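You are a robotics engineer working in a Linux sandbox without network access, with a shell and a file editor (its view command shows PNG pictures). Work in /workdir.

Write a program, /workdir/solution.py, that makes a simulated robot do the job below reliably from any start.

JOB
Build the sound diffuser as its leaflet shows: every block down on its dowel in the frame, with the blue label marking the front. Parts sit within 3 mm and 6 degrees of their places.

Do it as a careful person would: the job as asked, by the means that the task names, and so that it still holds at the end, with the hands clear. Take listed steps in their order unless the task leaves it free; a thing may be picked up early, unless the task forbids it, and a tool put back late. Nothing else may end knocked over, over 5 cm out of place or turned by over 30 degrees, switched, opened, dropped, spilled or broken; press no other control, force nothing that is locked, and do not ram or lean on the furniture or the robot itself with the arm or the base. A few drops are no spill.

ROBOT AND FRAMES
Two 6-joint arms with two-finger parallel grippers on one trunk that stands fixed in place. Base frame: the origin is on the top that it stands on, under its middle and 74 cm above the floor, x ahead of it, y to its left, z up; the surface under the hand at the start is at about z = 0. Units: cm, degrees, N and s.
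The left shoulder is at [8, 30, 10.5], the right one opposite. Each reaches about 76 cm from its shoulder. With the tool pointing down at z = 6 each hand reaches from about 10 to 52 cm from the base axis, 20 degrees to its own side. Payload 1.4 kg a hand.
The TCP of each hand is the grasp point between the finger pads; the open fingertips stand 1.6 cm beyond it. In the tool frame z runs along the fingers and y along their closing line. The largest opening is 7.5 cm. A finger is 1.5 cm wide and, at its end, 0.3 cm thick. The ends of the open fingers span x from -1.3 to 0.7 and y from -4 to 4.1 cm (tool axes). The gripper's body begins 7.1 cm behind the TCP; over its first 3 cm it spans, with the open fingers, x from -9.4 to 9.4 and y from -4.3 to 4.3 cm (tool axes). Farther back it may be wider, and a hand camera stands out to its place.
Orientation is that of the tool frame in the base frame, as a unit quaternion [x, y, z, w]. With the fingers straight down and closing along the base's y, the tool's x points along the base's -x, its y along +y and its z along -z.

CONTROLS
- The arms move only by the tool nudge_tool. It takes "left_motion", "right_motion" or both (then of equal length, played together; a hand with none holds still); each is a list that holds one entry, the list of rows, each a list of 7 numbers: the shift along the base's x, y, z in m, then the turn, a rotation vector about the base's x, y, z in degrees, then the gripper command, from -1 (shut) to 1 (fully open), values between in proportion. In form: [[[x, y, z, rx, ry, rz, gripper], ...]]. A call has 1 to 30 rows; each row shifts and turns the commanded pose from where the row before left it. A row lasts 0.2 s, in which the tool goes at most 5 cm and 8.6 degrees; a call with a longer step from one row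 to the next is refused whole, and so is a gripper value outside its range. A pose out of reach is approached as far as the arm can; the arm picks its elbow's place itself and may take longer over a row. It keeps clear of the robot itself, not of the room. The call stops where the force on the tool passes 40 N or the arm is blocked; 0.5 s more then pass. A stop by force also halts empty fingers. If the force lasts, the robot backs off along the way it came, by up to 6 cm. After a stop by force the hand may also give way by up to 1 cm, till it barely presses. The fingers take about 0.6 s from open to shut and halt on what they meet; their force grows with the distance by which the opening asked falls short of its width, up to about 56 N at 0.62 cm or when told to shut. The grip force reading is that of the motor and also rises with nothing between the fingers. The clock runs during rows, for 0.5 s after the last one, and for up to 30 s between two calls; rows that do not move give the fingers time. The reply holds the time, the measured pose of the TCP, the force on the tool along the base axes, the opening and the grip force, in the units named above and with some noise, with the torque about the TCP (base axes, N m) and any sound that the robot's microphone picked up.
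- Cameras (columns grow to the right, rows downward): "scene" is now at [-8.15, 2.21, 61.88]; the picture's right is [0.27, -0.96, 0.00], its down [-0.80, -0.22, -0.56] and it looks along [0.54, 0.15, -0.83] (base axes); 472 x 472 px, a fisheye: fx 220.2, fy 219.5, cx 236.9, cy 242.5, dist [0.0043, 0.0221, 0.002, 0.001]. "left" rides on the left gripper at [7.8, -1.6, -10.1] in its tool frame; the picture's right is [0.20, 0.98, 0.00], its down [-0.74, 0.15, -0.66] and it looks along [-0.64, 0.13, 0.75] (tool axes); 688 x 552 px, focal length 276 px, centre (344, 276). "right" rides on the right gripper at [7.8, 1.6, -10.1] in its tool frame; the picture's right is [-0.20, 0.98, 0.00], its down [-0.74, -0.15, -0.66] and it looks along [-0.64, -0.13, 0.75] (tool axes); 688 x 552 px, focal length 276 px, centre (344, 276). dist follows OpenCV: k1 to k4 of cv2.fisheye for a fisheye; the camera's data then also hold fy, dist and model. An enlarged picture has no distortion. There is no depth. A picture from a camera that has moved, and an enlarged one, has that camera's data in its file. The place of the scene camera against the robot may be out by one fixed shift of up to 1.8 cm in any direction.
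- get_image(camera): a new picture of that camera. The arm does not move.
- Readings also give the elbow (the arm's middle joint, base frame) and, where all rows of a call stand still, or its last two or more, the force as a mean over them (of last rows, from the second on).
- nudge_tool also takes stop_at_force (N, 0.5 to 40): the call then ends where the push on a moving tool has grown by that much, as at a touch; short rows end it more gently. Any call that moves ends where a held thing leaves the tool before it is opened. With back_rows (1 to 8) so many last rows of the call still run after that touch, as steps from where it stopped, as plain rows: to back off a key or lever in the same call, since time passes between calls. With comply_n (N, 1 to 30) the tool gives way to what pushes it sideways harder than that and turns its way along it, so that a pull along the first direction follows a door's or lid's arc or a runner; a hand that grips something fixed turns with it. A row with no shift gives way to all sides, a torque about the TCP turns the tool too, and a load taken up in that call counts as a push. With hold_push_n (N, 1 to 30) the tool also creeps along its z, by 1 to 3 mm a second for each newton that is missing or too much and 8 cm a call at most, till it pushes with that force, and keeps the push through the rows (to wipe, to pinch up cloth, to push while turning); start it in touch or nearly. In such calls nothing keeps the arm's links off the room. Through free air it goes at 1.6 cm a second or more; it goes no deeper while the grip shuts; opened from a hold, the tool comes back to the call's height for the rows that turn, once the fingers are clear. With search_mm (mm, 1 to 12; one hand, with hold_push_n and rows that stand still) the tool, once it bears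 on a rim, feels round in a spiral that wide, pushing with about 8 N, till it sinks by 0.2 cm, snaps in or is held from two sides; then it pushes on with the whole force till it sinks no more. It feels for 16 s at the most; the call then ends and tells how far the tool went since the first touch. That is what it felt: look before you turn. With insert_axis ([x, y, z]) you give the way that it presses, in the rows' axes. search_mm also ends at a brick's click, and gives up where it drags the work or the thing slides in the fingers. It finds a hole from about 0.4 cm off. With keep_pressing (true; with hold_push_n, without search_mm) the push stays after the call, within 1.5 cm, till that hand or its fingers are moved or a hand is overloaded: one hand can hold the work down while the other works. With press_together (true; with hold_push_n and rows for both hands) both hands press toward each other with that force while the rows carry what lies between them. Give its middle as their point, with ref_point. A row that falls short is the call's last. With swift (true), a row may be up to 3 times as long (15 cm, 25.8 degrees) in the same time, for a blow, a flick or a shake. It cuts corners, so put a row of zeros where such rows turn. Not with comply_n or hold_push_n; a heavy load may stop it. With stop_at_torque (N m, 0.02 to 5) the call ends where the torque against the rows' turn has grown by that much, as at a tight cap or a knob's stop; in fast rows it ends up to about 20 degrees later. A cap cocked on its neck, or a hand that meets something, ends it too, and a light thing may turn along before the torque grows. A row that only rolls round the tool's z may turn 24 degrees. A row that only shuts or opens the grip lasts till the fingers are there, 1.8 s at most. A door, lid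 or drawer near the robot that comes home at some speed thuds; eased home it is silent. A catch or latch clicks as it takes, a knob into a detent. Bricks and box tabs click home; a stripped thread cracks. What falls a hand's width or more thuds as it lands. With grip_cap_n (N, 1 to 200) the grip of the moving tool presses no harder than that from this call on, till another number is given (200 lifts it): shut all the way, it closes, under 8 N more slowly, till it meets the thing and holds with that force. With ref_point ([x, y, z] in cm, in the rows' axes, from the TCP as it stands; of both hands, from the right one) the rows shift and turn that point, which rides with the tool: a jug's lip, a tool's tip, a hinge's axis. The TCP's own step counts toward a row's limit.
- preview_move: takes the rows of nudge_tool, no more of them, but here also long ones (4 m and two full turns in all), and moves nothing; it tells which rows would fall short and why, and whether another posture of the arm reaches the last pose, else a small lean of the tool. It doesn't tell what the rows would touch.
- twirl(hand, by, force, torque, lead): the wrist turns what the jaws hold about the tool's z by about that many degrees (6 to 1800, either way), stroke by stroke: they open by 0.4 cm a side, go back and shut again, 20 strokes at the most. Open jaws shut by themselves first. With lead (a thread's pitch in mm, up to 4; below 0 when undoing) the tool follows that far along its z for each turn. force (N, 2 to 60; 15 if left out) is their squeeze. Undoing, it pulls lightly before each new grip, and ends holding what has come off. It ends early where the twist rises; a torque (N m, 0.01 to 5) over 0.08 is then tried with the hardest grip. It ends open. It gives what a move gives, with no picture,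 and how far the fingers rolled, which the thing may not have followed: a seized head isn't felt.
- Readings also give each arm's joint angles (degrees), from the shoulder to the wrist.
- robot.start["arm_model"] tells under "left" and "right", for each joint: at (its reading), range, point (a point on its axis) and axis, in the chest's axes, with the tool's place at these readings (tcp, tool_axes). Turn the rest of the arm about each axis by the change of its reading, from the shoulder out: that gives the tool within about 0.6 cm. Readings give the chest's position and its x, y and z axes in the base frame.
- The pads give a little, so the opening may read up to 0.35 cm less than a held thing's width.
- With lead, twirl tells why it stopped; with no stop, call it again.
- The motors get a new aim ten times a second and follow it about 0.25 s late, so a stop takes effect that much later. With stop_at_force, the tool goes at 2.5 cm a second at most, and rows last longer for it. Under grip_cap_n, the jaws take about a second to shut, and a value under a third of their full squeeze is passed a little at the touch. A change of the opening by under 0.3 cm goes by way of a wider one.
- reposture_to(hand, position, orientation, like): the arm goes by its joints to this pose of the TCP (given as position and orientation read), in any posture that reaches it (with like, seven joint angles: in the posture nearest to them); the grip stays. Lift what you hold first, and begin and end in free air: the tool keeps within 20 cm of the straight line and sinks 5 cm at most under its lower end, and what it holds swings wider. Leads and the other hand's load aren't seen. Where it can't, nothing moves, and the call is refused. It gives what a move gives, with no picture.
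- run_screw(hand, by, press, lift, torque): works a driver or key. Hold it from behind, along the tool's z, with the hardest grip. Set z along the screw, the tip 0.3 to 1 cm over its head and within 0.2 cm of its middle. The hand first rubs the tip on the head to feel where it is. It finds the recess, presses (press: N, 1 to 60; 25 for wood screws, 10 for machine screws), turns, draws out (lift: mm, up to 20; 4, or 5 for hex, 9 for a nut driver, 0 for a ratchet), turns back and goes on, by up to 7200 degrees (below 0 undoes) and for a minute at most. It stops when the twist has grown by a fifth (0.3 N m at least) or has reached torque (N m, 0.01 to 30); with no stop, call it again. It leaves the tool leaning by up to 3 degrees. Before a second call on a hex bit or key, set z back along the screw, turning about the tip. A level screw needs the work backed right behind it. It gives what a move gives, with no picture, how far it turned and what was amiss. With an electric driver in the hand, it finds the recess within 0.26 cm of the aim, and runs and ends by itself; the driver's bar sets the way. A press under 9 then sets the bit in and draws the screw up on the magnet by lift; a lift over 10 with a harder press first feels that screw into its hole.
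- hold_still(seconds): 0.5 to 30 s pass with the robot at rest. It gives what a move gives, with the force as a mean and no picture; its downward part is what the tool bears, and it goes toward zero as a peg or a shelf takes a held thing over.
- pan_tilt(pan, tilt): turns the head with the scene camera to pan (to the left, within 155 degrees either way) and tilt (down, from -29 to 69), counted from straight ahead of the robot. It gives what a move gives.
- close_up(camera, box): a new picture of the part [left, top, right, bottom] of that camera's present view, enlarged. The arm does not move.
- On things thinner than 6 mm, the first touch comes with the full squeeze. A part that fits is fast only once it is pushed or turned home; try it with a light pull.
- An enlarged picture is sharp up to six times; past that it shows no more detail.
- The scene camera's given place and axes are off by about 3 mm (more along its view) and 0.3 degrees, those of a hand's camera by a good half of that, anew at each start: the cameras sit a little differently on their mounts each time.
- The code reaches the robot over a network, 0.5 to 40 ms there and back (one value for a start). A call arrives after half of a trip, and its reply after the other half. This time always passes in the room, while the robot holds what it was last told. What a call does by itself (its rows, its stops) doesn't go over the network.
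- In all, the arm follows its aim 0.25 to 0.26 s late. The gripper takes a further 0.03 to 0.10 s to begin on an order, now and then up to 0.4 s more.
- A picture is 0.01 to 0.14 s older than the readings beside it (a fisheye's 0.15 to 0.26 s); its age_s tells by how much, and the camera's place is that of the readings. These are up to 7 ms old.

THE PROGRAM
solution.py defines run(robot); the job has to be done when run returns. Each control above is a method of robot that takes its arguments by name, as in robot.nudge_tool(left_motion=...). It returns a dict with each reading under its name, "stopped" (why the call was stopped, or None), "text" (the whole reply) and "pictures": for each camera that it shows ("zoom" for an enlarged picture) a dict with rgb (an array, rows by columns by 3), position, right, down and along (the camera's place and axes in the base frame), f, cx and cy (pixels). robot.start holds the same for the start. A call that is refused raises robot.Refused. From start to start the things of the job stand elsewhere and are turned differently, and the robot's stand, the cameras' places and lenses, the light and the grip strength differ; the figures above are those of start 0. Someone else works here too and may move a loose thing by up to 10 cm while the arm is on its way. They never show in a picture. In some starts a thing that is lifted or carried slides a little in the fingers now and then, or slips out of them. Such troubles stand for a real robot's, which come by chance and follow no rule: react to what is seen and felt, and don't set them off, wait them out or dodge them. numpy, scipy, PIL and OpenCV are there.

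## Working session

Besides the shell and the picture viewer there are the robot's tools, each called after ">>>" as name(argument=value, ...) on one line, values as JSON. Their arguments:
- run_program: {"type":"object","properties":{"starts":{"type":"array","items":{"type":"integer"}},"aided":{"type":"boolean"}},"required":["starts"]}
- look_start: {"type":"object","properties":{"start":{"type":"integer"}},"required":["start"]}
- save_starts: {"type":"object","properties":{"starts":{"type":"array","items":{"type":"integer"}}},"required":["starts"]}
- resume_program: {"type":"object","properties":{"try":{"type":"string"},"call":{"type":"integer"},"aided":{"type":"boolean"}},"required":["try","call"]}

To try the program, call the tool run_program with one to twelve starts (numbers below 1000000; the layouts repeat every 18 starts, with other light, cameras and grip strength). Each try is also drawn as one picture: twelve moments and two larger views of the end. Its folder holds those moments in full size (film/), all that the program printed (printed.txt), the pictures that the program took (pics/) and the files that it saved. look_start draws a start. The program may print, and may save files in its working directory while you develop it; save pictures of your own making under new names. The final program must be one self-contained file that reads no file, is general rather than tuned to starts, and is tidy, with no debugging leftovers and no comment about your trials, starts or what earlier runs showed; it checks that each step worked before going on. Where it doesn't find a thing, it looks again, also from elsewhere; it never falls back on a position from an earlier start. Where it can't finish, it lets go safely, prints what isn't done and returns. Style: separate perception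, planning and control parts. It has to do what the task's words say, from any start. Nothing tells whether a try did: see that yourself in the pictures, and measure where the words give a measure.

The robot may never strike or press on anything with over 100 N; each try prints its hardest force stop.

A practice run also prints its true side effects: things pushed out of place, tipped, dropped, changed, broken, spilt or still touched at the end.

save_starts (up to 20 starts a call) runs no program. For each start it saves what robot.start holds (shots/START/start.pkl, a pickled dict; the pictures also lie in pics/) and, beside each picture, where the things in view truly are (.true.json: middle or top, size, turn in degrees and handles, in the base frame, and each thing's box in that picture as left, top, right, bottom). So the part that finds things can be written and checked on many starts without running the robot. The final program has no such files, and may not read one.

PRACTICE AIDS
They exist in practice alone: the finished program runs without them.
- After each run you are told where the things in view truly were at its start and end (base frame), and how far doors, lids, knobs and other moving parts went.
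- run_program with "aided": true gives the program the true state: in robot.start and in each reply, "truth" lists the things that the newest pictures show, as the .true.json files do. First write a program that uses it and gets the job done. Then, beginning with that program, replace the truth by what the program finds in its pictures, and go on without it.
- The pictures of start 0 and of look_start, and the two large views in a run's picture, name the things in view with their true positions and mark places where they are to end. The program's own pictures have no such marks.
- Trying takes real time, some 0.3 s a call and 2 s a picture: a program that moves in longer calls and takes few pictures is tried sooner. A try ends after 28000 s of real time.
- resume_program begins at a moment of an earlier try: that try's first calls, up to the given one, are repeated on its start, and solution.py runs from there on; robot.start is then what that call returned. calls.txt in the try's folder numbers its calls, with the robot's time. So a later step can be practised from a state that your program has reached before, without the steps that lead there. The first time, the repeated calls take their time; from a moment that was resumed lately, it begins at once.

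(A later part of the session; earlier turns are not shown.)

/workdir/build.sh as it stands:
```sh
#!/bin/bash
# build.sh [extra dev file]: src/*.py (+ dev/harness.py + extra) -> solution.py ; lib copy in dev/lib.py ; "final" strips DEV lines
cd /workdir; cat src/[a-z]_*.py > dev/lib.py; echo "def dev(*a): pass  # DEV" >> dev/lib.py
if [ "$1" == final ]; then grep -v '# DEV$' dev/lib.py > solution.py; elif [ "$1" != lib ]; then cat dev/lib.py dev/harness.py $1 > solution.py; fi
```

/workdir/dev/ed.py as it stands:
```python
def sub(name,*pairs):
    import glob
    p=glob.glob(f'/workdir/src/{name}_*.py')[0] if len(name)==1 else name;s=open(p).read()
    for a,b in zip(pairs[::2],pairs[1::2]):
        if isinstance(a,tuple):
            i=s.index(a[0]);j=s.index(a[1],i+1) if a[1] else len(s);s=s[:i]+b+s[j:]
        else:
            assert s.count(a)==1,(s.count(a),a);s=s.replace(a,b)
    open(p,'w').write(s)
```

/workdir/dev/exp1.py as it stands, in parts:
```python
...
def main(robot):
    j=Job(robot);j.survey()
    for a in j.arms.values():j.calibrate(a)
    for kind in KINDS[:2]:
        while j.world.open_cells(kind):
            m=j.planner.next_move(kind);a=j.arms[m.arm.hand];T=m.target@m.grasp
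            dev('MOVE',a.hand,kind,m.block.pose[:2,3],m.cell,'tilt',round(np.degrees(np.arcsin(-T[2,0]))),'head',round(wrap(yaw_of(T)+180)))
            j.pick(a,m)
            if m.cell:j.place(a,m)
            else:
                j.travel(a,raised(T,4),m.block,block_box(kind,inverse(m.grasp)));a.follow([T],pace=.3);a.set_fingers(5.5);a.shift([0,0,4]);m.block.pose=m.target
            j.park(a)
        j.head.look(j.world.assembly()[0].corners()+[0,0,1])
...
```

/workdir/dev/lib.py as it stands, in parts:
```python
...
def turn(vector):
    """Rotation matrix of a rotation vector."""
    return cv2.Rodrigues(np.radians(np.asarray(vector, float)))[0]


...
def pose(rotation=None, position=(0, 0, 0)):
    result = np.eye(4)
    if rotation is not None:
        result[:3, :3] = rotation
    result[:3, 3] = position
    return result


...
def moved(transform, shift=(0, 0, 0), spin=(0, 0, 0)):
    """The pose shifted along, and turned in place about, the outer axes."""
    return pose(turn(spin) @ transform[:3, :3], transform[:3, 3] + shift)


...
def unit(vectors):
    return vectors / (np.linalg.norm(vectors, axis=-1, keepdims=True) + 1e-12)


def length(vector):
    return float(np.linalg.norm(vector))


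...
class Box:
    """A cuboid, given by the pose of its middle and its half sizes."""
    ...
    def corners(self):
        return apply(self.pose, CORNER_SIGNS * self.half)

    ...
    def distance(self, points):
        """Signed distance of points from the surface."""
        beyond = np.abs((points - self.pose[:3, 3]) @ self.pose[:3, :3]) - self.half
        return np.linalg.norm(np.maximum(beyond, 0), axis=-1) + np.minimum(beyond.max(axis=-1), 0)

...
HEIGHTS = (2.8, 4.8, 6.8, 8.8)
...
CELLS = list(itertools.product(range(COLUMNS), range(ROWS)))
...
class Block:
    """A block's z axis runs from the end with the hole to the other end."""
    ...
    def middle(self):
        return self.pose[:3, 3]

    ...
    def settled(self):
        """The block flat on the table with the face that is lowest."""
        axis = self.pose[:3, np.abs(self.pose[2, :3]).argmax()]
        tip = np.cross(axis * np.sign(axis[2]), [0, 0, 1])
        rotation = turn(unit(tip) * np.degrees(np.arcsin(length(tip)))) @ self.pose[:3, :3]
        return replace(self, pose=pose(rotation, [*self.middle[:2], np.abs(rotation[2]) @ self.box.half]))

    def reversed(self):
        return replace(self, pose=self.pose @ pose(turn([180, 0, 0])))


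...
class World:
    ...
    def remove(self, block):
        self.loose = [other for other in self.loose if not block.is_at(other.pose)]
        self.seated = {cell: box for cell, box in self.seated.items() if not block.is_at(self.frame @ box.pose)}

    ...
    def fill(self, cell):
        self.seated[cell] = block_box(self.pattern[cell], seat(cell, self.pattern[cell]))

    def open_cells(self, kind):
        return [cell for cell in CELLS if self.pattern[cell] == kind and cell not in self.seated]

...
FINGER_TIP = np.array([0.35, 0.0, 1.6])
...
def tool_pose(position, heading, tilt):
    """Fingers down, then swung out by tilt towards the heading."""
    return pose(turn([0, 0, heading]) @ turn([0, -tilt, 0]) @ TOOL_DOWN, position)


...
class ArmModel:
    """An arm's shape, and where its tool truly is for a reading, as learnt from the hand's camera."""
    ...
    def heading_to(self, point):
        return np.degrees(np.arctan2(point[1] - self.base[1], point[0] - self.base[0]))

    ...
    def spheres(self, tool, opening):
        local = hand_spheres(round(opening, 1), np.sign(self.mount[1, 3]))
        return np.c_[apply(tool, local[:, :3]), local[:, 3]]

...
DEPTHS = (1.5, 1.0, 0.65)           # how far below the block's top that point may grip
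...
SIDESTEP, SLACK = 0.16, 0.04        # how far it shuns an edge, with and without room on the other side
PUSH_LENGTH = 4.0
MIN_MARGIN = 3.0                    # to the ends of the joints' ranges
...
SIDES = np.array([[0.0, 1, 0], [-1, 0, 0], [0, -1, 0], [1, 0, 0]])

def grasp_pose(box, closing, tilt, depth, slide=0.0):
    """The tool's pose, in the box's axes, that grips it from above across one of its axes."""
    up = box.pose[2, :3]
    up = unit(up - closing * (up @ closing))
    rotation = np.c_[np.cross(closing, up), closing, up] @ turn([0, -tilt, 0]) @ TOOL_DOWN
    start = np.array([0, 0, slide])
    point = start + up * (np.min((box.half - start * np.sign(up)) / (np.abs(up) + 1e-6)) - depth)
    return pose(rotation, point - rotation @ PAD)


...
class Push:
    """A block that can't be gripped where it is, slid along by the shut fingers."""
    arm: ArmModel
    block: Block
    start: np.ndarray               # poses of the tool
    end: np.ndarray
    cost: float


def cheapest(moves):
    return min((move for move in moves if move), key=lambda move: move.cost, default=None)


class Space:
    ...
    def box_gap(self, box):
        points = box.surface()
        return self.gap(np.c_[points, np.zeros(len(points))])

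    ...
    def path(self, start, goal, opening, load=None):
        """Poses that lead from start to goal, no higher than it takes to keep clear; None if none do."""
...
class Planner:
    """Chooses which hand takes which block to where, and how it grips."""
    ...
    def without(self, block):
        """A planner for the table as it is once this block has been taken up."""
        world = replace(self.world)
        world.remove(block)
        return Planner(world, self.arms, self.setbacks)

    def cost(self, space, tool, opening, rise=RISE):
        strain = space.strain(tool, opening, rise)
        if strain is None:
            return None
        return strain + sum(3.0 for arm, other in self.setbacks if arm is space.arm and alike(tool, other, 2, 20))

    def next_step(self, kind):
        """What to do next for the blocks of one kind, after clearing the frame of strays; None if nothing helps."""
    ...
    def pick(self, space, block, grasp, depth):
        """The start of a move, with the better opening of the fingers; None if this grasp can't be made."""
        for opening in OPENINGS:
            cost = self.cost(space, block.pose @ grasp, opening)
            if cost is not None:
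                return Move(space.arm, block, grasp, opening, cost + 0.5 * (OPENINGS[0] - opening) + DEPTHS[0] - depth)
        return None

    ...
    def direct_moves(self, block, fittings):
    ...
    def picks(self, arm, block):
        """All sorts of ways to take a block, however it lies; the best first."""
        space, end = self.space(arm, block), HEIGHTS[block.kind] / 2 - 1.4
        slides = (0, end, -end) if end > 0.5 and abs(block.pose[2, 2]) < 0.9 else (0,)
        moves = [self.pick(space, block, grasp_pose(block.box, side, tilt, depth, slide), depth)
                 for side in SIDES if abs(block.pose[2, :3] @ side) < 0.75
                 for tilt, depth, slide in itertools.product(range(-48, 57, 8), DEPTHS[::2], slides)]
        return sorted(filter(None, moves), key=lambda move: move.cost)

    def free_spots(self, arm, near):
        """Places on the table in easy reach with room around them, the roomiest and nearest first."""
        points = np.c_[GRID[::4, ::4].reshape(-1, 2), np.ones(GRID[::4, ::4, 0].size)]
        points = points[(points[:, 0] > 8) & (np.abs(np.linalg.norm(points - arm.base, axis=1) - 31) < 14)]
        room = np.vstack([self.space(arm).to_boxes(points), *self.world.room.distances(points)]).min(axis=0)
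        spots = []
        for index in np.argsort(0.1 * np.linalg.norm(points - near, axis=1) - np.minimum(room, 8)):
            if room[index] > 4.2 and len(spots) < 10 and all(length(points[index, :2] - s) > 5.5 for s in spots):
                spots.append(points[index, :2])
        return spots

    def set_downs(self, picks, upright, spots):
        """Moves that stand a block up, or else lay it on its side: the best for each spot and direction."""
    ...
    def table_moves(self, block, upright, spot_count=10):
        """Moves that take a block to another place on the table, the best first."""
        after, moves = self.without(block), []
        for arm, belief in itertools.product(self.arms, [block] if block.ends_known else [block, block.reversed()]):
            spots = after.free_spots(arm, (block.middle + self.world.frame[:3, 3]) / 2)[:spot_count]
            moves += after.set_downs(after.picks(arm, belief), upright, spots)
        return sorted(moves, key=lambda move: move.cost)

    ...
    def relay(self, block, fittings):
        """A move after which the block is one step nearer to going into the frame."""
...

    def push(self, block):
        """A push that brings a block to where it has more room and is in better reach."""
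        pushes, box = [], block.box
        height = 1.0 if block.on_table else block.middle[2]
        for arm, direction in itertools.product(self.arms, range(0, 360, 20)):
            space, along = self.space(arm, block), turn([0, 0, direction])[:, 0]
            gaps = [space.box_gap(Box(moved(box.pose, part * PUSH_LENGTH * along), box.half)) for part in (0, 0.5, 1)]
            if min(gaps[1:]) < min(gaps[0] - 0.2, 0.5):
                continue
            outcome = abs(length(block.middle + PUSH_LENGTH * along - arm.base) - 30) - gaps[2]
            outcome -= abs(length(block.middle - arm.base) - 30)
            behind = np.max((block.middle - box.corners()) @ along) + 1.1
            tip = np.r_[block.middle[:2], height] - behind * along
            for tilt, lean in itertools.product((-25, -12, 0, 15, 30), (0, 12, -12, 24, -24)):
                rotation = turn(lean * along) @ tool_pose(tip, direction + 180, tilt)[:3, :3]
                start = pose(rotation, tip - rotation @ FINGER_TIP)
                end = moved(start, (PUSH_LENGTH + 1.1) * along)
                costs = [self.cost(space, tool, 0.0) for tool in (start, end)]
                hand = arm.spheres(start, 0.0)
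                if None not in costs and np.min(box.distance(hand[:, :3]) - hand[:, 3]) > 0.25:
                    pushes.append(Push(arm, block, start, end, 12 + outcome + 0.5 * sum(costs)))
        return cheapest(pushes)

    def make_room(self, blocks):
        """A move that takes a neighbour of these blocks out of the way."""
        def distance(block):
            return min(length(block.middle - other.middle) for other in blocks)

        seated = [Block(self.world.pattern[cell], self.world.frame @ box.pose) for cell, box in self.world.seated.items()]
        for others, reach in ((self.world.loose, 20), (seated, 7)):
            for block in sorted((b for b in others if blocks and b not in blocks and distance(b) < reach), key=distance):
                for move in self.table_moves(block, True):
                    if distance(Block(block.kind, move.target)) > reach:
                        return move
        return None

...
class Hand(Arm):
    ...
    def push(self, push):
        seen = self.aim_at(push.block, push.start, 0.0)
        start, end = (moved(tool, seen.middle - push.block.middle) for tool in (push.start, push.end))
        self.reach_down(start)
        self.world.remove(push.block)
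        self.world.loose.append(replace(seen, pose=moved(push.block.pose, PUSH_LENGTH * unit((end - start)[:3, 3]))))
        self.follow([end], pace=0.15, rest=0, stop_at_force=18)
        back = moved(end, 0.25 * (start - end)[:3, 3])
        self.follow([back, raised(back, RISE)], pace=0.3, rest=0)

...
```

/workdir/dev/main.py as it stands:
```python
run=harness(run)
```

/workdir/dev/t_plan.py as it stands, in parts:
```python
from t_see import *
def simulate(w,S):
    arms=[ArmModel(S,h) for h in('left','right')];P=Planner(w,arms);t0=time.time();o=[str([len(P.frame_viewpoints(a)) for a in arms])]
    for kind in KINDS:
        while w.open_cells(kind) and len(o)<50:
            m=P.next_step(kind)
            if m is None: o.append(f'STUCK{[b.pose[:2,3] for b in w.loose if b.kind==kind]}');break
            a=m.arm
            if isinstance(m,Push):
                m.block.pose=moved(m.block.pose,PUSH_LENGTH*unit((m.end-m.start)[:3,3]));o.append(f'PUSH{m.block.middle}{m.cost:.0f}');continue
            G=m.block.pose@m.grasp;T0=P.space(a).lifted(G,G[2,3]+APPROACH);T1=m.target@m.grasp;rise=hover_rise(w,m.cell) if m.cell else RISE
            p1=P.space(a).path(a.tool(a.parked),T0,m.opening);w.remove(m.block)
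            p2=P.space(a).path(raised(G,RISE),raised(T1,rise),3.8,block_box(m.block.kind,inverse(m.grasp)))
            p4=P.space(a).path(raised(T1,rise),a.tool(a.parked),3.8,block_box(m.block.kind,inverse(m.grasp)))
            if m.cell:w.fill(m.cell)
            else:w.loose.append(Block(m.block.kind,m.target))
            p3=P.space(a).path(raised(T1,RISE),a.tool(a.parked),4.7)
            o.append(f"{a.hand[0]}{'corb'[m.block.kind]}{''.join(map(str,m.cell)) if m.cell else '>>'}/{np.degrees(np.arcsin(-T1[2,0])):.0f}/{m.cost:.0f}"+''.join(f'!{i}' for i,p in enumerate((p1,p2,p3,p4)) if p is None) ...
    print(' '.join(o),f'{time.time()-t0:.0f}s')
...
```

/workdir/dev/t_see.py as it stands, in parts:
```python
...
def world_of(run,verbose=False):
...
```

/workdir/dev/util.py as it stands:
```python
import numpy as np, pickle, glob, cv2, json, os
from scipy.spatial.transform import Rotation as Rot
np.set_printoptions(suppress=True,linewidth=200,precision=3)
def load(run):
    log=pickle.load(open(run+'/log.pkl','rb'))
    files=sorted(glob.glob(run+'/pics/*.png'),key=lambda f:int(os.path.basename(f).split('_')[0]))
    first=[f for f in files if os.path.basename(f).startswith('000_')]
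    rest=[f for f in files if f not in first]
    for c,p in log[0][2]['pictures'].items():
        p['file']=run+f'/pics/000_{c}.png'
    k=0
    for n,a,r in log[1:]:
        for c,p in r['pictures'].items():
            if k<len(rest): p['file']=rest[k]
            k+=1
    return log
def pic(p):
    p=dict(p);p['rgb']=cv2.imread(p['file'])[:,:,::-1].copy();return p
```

```bash
cd /workdir && PYTHONPATH=dev python3 - <<'E'
from ed import sub
sub('e','depth, slide=0.0):','depth, start=np.zeros(3)):','''    start = np.array([0, 0, slide])
''','','that grips it from above across one of its axes.','that grips it across one of its axes, above the start point.',
('        space, end = self.space(arm, block), HEIGHTS','    def free_spots'),'''        space, moves = self.space(arm, block), []
        for side in (side for side in SIDES if abs(block.pose[2, :3] @ side) < 0.75):
            if abs(block.pose[2, 2]) < 0.9:
                offset, extra = np.array([0, 0, max(0.5, HEIGHTS[block.kind] / 2 - 1.4)]), 0.0
            else:
                offset, extra = np.cross(side, [0, 0, 1.1]), 1.5
            for tilt, depth, part in itertools.product(range(-48, 57, 8), DEPTHS[::2], (0, 1, -1)):
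                move = self.pick(space, block, grasp_pose(block.box, side, tilt, depth, part * offset), depth)
                moves += [replace(move, cost=move.cost + extra * abs(part))] if move else []
        return sorted(moves, key=lambda move: move.cost)

''',('    def push(self','    def make_room'),'''    def push(self, block):
        """A push that brings a block to where it has more room and is in better reach."""
        pushes, box = [], block.box
        height = 1.0 if block.on_table else block.middle[2]
        for arm, direction, way in itertools.product(self.arms, range(0, 360, 20), PUSH_LENGTHS):
            space, along = self.space(arm, block), turn([0, 0, direction])[:, 0]
            gaps = [space.box_gap(Box(moved(box.pose, part * way * along), box.half)) for part in (0, 0.5, 1)]
            off_reach = [abs(length(block.middle + part * way * along - arm.base) - 30) for part in (0, 1)]
            gain = off_reach[0] - off_reach[1] + min(gaps[2], 2) - min(gaps[0], 2)
            if min(gaps[1:]) < min(gaps[0] - 0.2, 0.5) or gain < 0.2:
                continue
            tip = np.r_[block.middle[:2], height] - (np.max((block.middle - box.corners()) @ along) + 1.1) * along
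            heading = arm.heading_to(tip)
            for swivel, tilt, lean in itertools.product(range(-90, 91, 45), (-35, -20, 0, 20), (5, 25)):
                rotation = (turn(lean * np.cross(along, [0, 0, 1])) @ tool_pose(tip, heading, tilt)[:3, :3]
                            @ turn([0, 0, swivel]))
                start = pose(rotation, tip - rotation @ FINGER_TIP)
                hand = arm.spheres(start, 0.0)
                to_block = box.distance(hand[:, :3])
                if to_block.min() < 0.5 or hand[to_block.argmin(), 2] > height + 2:
                    continue
                end = moved(start, (way + to_block.min()) * along)
                costs = [self.cost(space, tool, 0.0) for tool in (start, end)]
                if None not in costs:
                    pushes.append(Push(arm, block, start, end, moved(block.pose, way * along), 9 - gain + sum(costs) / 2))
        return cheapest(pushes)

''','PUSH_LENGTH = 4.0','PUSH_LENGTHS = (2.5, 5.0)','''    end: np.ndarray
    cost''','''    end: np.ndarray
    target: np.ndarray              # the block's pose at the end
    cost''')
sub('g','replace(seen, pose=moved(push.block.pose, PUSH_LENGTH * unit((end - start)[:3, 3])))','replace(seen, pose=push.target)')
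sub('/workdir/dev/t_plan.py','m.block.pose=moved(m.block.pose,PUSH_LENGTH*unit((m.end-m.start)[:3,3]))','m.block.pose=m.target','def simulate(w,S):\n','def simulate(w,S,shift=(0,0,0)):\n',";P=Planner(w,arms)","\n    for a in arms:a.errors[9:12]=shift\n    P=Planner(w,arms)")
E
./build.sh lib; cat > dev/t_push.py <<'E'
from t_see import *
import pickle,os,copy
for run in sys.argv[1:]:
    f='v/'+run+'.pkl'
    if not os.path.exists(f):pickle.dump(world_of('runs/'+run),open(f,'wb'))
    w0,S=pickle.load(open(f,'rb'));arms=[ArmModel(S,h) for h in('left','right')]
    true=[t for t in S['truth'] if 'frame' in t['name']][0]['centre']
    for d in ([0,0],[.8,0],[1.4,0],[.6,.8],[.6,-.8]):
        w=copy.deepcopy(w0)
        for a in arms:a.errors[9:11]=w.frame[:2,3]-true[:2]+d
        a,b=min(itertools.product(arms,w.loose),key=lambda p:length((p[0].base-p[1].middle)[:2]));o=[]
        w.loose=[x for x in w.loose if x.kind>b.kind or x is b]
        for c in [c for c in CELLS if w.pattern[c]<b.kind]+w.open_cells(b.kind)[1:]:w.fill(c)
        P=Planner(w,arms);t0=time.time()
        for i in range(8):
            m=P.next_step(b.kind)
            if not m:o.append('STUCK');break
            o.append(f"{type(m).__name__[0]}{m.block.kind}/{m.cost:.0f}")
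            if getattr(m,'cell',0):break
            w.remove(m.block);w.loose.append(Block(m.block.kind,m.target).settled())
        print(run,d,(b.middle-a.base)[:2],*o,round(time.time()-t0))
E
export OMP_NUM_THREADS=1; python3 dev/t_push.py 014_start35 014_start20 > v/1.txt & python3 dev/t_push.py 014_start29 014_start24; wait; cat v/1.txt
```

```text
014_start29 [0, 0] [9.14 2.92] M2/4 M2/2 2
014_start29 [0.8, 0] [8.34 2.92] M2/5 M2/2 1
014_start29 [1.4, 0] [7.74 2.92] P2/10 P2/7 M2/3 4
014_start29 [0.6, 0.8] [8.54 2.12] M2/5 M2/2 1
014_start29 [0.6, -0.8] [8.54 3.72] M2/5 M2/2 2
014_start24 [0, 0] [8.76 4.34] M3/5 M3/3 1
014_start24 [0.8, 0] [7.96 4.34] P3/7 M3/4 2
014_start24 [1.4, 0] [7.36 4.34] P3/8 M3/2 M3/3 2
014_start24 [0.6, 0.8] [8.16 3.54] P3/7 M3/6 2
014_start24 [0.6, -0.8] [8.16 5.14] M3/5 M3/3 1
014_start35 [0, 0] [8.04 2.6 ] P0/11 M3/2 P0/6 M0/8 M0/4 9
014_start35 [0.8, 0] [7.24 2.6 ] M3/2 P0/8 P0/6 M0/4 M0/4 10
014_start35 [1.4, 0] [6.64 2.6 ] M3/2 P0/9 M0/8 M0/7 6
014_start35 [0.6, 0.8] [7.44 1.8 ] M3/2 P0/8 P0/6 P0/6 P0/8 P0/6 P0/5 P0/8 15
014_start35 [0.6, -0.8] [7.44 3.4 ] M3/2 P0/7 M0/5 M0/4 7
014_start20 [0, 0] [8.64 2.3 ] M2/5 M2/2 1
014_start20 [0.8, 0] [7.84 2.3 ] P2/7 M2/3 M2/2 3
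014_start20 [1.4, 0] [7.24 2.3 ] P2/8 M2/5 M2/2 3
014_start20 [0.6, 0.8] [8.04 1.5 ] P2/7 M2/3 M2/2 3
014_start20 [0.6, -0.8] [8.04 3.1 ] M2/6 M2/2 1
```

```bash
cd /workdir && PYTHONPATH=dev python3 - <<'E'
from ed import sub
sub('e',('        if move and move.cost < 9:','    # ---- from the table into'),'''        if move and move.cost < EASY:
            return move
        worth = move.cost - 2 if move else np.inf
        step = next(filter(None, (self.relay(block, fittings, worth) for block in blocks)), None)
        if not move and (not step or step.cost > 15):
            step = cheapest([step] + [self.push(block) for block in blocks if not self.is_handy(block)])
        return step or move or self.make_room(blocks)

    def is_handy(self, block):
        return block.upright and any(move.cost < 5 for arm in self.arms for move in self.picks(arm, block))

''','MAST = ','EASY = 9.0                          # the highest cost of a move into the frame for which no detour is sought\nMAST = ',
('    def table_moves(','    def put_away'),'''    def table_moves(self, block, upright, near=None, spot_count=10):
        """Moves that take a block to another place on the table, the best first."""
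        after, moves = self.without(block), []
        near = (block.middle + self.world.frame[:3, 3]) / 2 if near is None else near
        for arm, belief in itertools.product(self.arms, [block] if block.ends_known else [block, block.reversed()]):
            moves += after.set_downs(after.picks(arm, belief), upright, after.free_spots(arm, near)[:spot_count])
        return sorted(moves, key=lambda move: move.cost)

''',('    def relay(','    def push(self'),'''    def relay(self, block, fittings, worth):
        """A move after which the block goes into the frame at a lower cost than worth, or is nearer to standing."""
        if not block.upright or not fittings:
            return cheapest(self.table_moves(block, True)) or self.turn_over(block)
        after, best = self.without(block), None
        for near in (None, self.world.bases.mean(axis=0) + [18, 0, 0]):
            for move in self.table_moves(block, True, near)[::2]:
                onward = cheapest(after.direct_moves(Block(block.kind, move.target).settled(), fittings))
                if onward and onward.cost < worth:
                    best, worth = move, onward.cost
                    if worth < EASY - 1:
                        return best
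        return best

    def turn_over(self, block):
        """A move that lays a block on its side so that it can then be stood up."""
        after, lying = self.without(block), self.table_moves(block, False)
        handy = [move for move in lying if move.target[:2, 2] @ unit(move.arm.base - move.target[:3, 3])[:2] > 0.3]
        onward = (move for move in handy[:12] if after.table_moves(Block(block.kind, move.target), True, spot_count=4))
        return next(onward, lying[0] if lying and not block.on_table else None)

''')
E
./build.sh dev/main.py; export OMP_NUM_THREADS=1; python3 dev/t_push.py 014_start35 > v/1.txt & python3 dev/t_plan.py runs/014_start21 runs/014_start29; wait; cat v/1.txt
```

```text
[4, 4] lc42/10/2 rc22/25/3 lc31/30/4 lc13/20/6 rc>>/-0/2 lc00/-0/5 lo40/15/2 ro33/20/2 lo20/20/2 lo02/30/4 lo11/35/7 lr41/15/2 lr32/20/3 lr21/15/4 lr10/20/5 rr03/35/5 lb30/20/2 lb43/20/2 lb23/20/3 lb01/30/3 lb12/30/6 21s
[4, 4] lc13/5/2 rc31/20/3 rc22/20/3 rc00/-0/4 lc42/10/4 lo02/10/2 lo33/15/2 ro20/15/2 lo40/15/2 ro11/15/4 lr03/15/2 lr32/15/2 rr10/15/4 lr21/15/4 lr>>/-32/5 lr41/20/4 lb23/20/2 lb01/20/2 lb43/20/2 rb30/25/2 lb12/15/4 26s
014_start35 [0, 0] [8.04 2.6 ] P0/11 M3/2 M3/1 M0/4 M0/5 13
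014_start35 [0.8, 0] [7.24 2.6 ] M3/2 P0/8 M0/8 M0/7 8
014_start35 [1.4, 0] [6.64 2.6 ] M3/2 P0/9 M0/8 M0/7 8
014_start35 [0.6, 0.8] [7.44 1.8 ] M3/2 P0/8 M1/2 M0/5 M0/6 14
014_start35 [0.6, -0.8] [7.44 3.4 ] M3/2 P0/7 M0/5 M0/4 9
```

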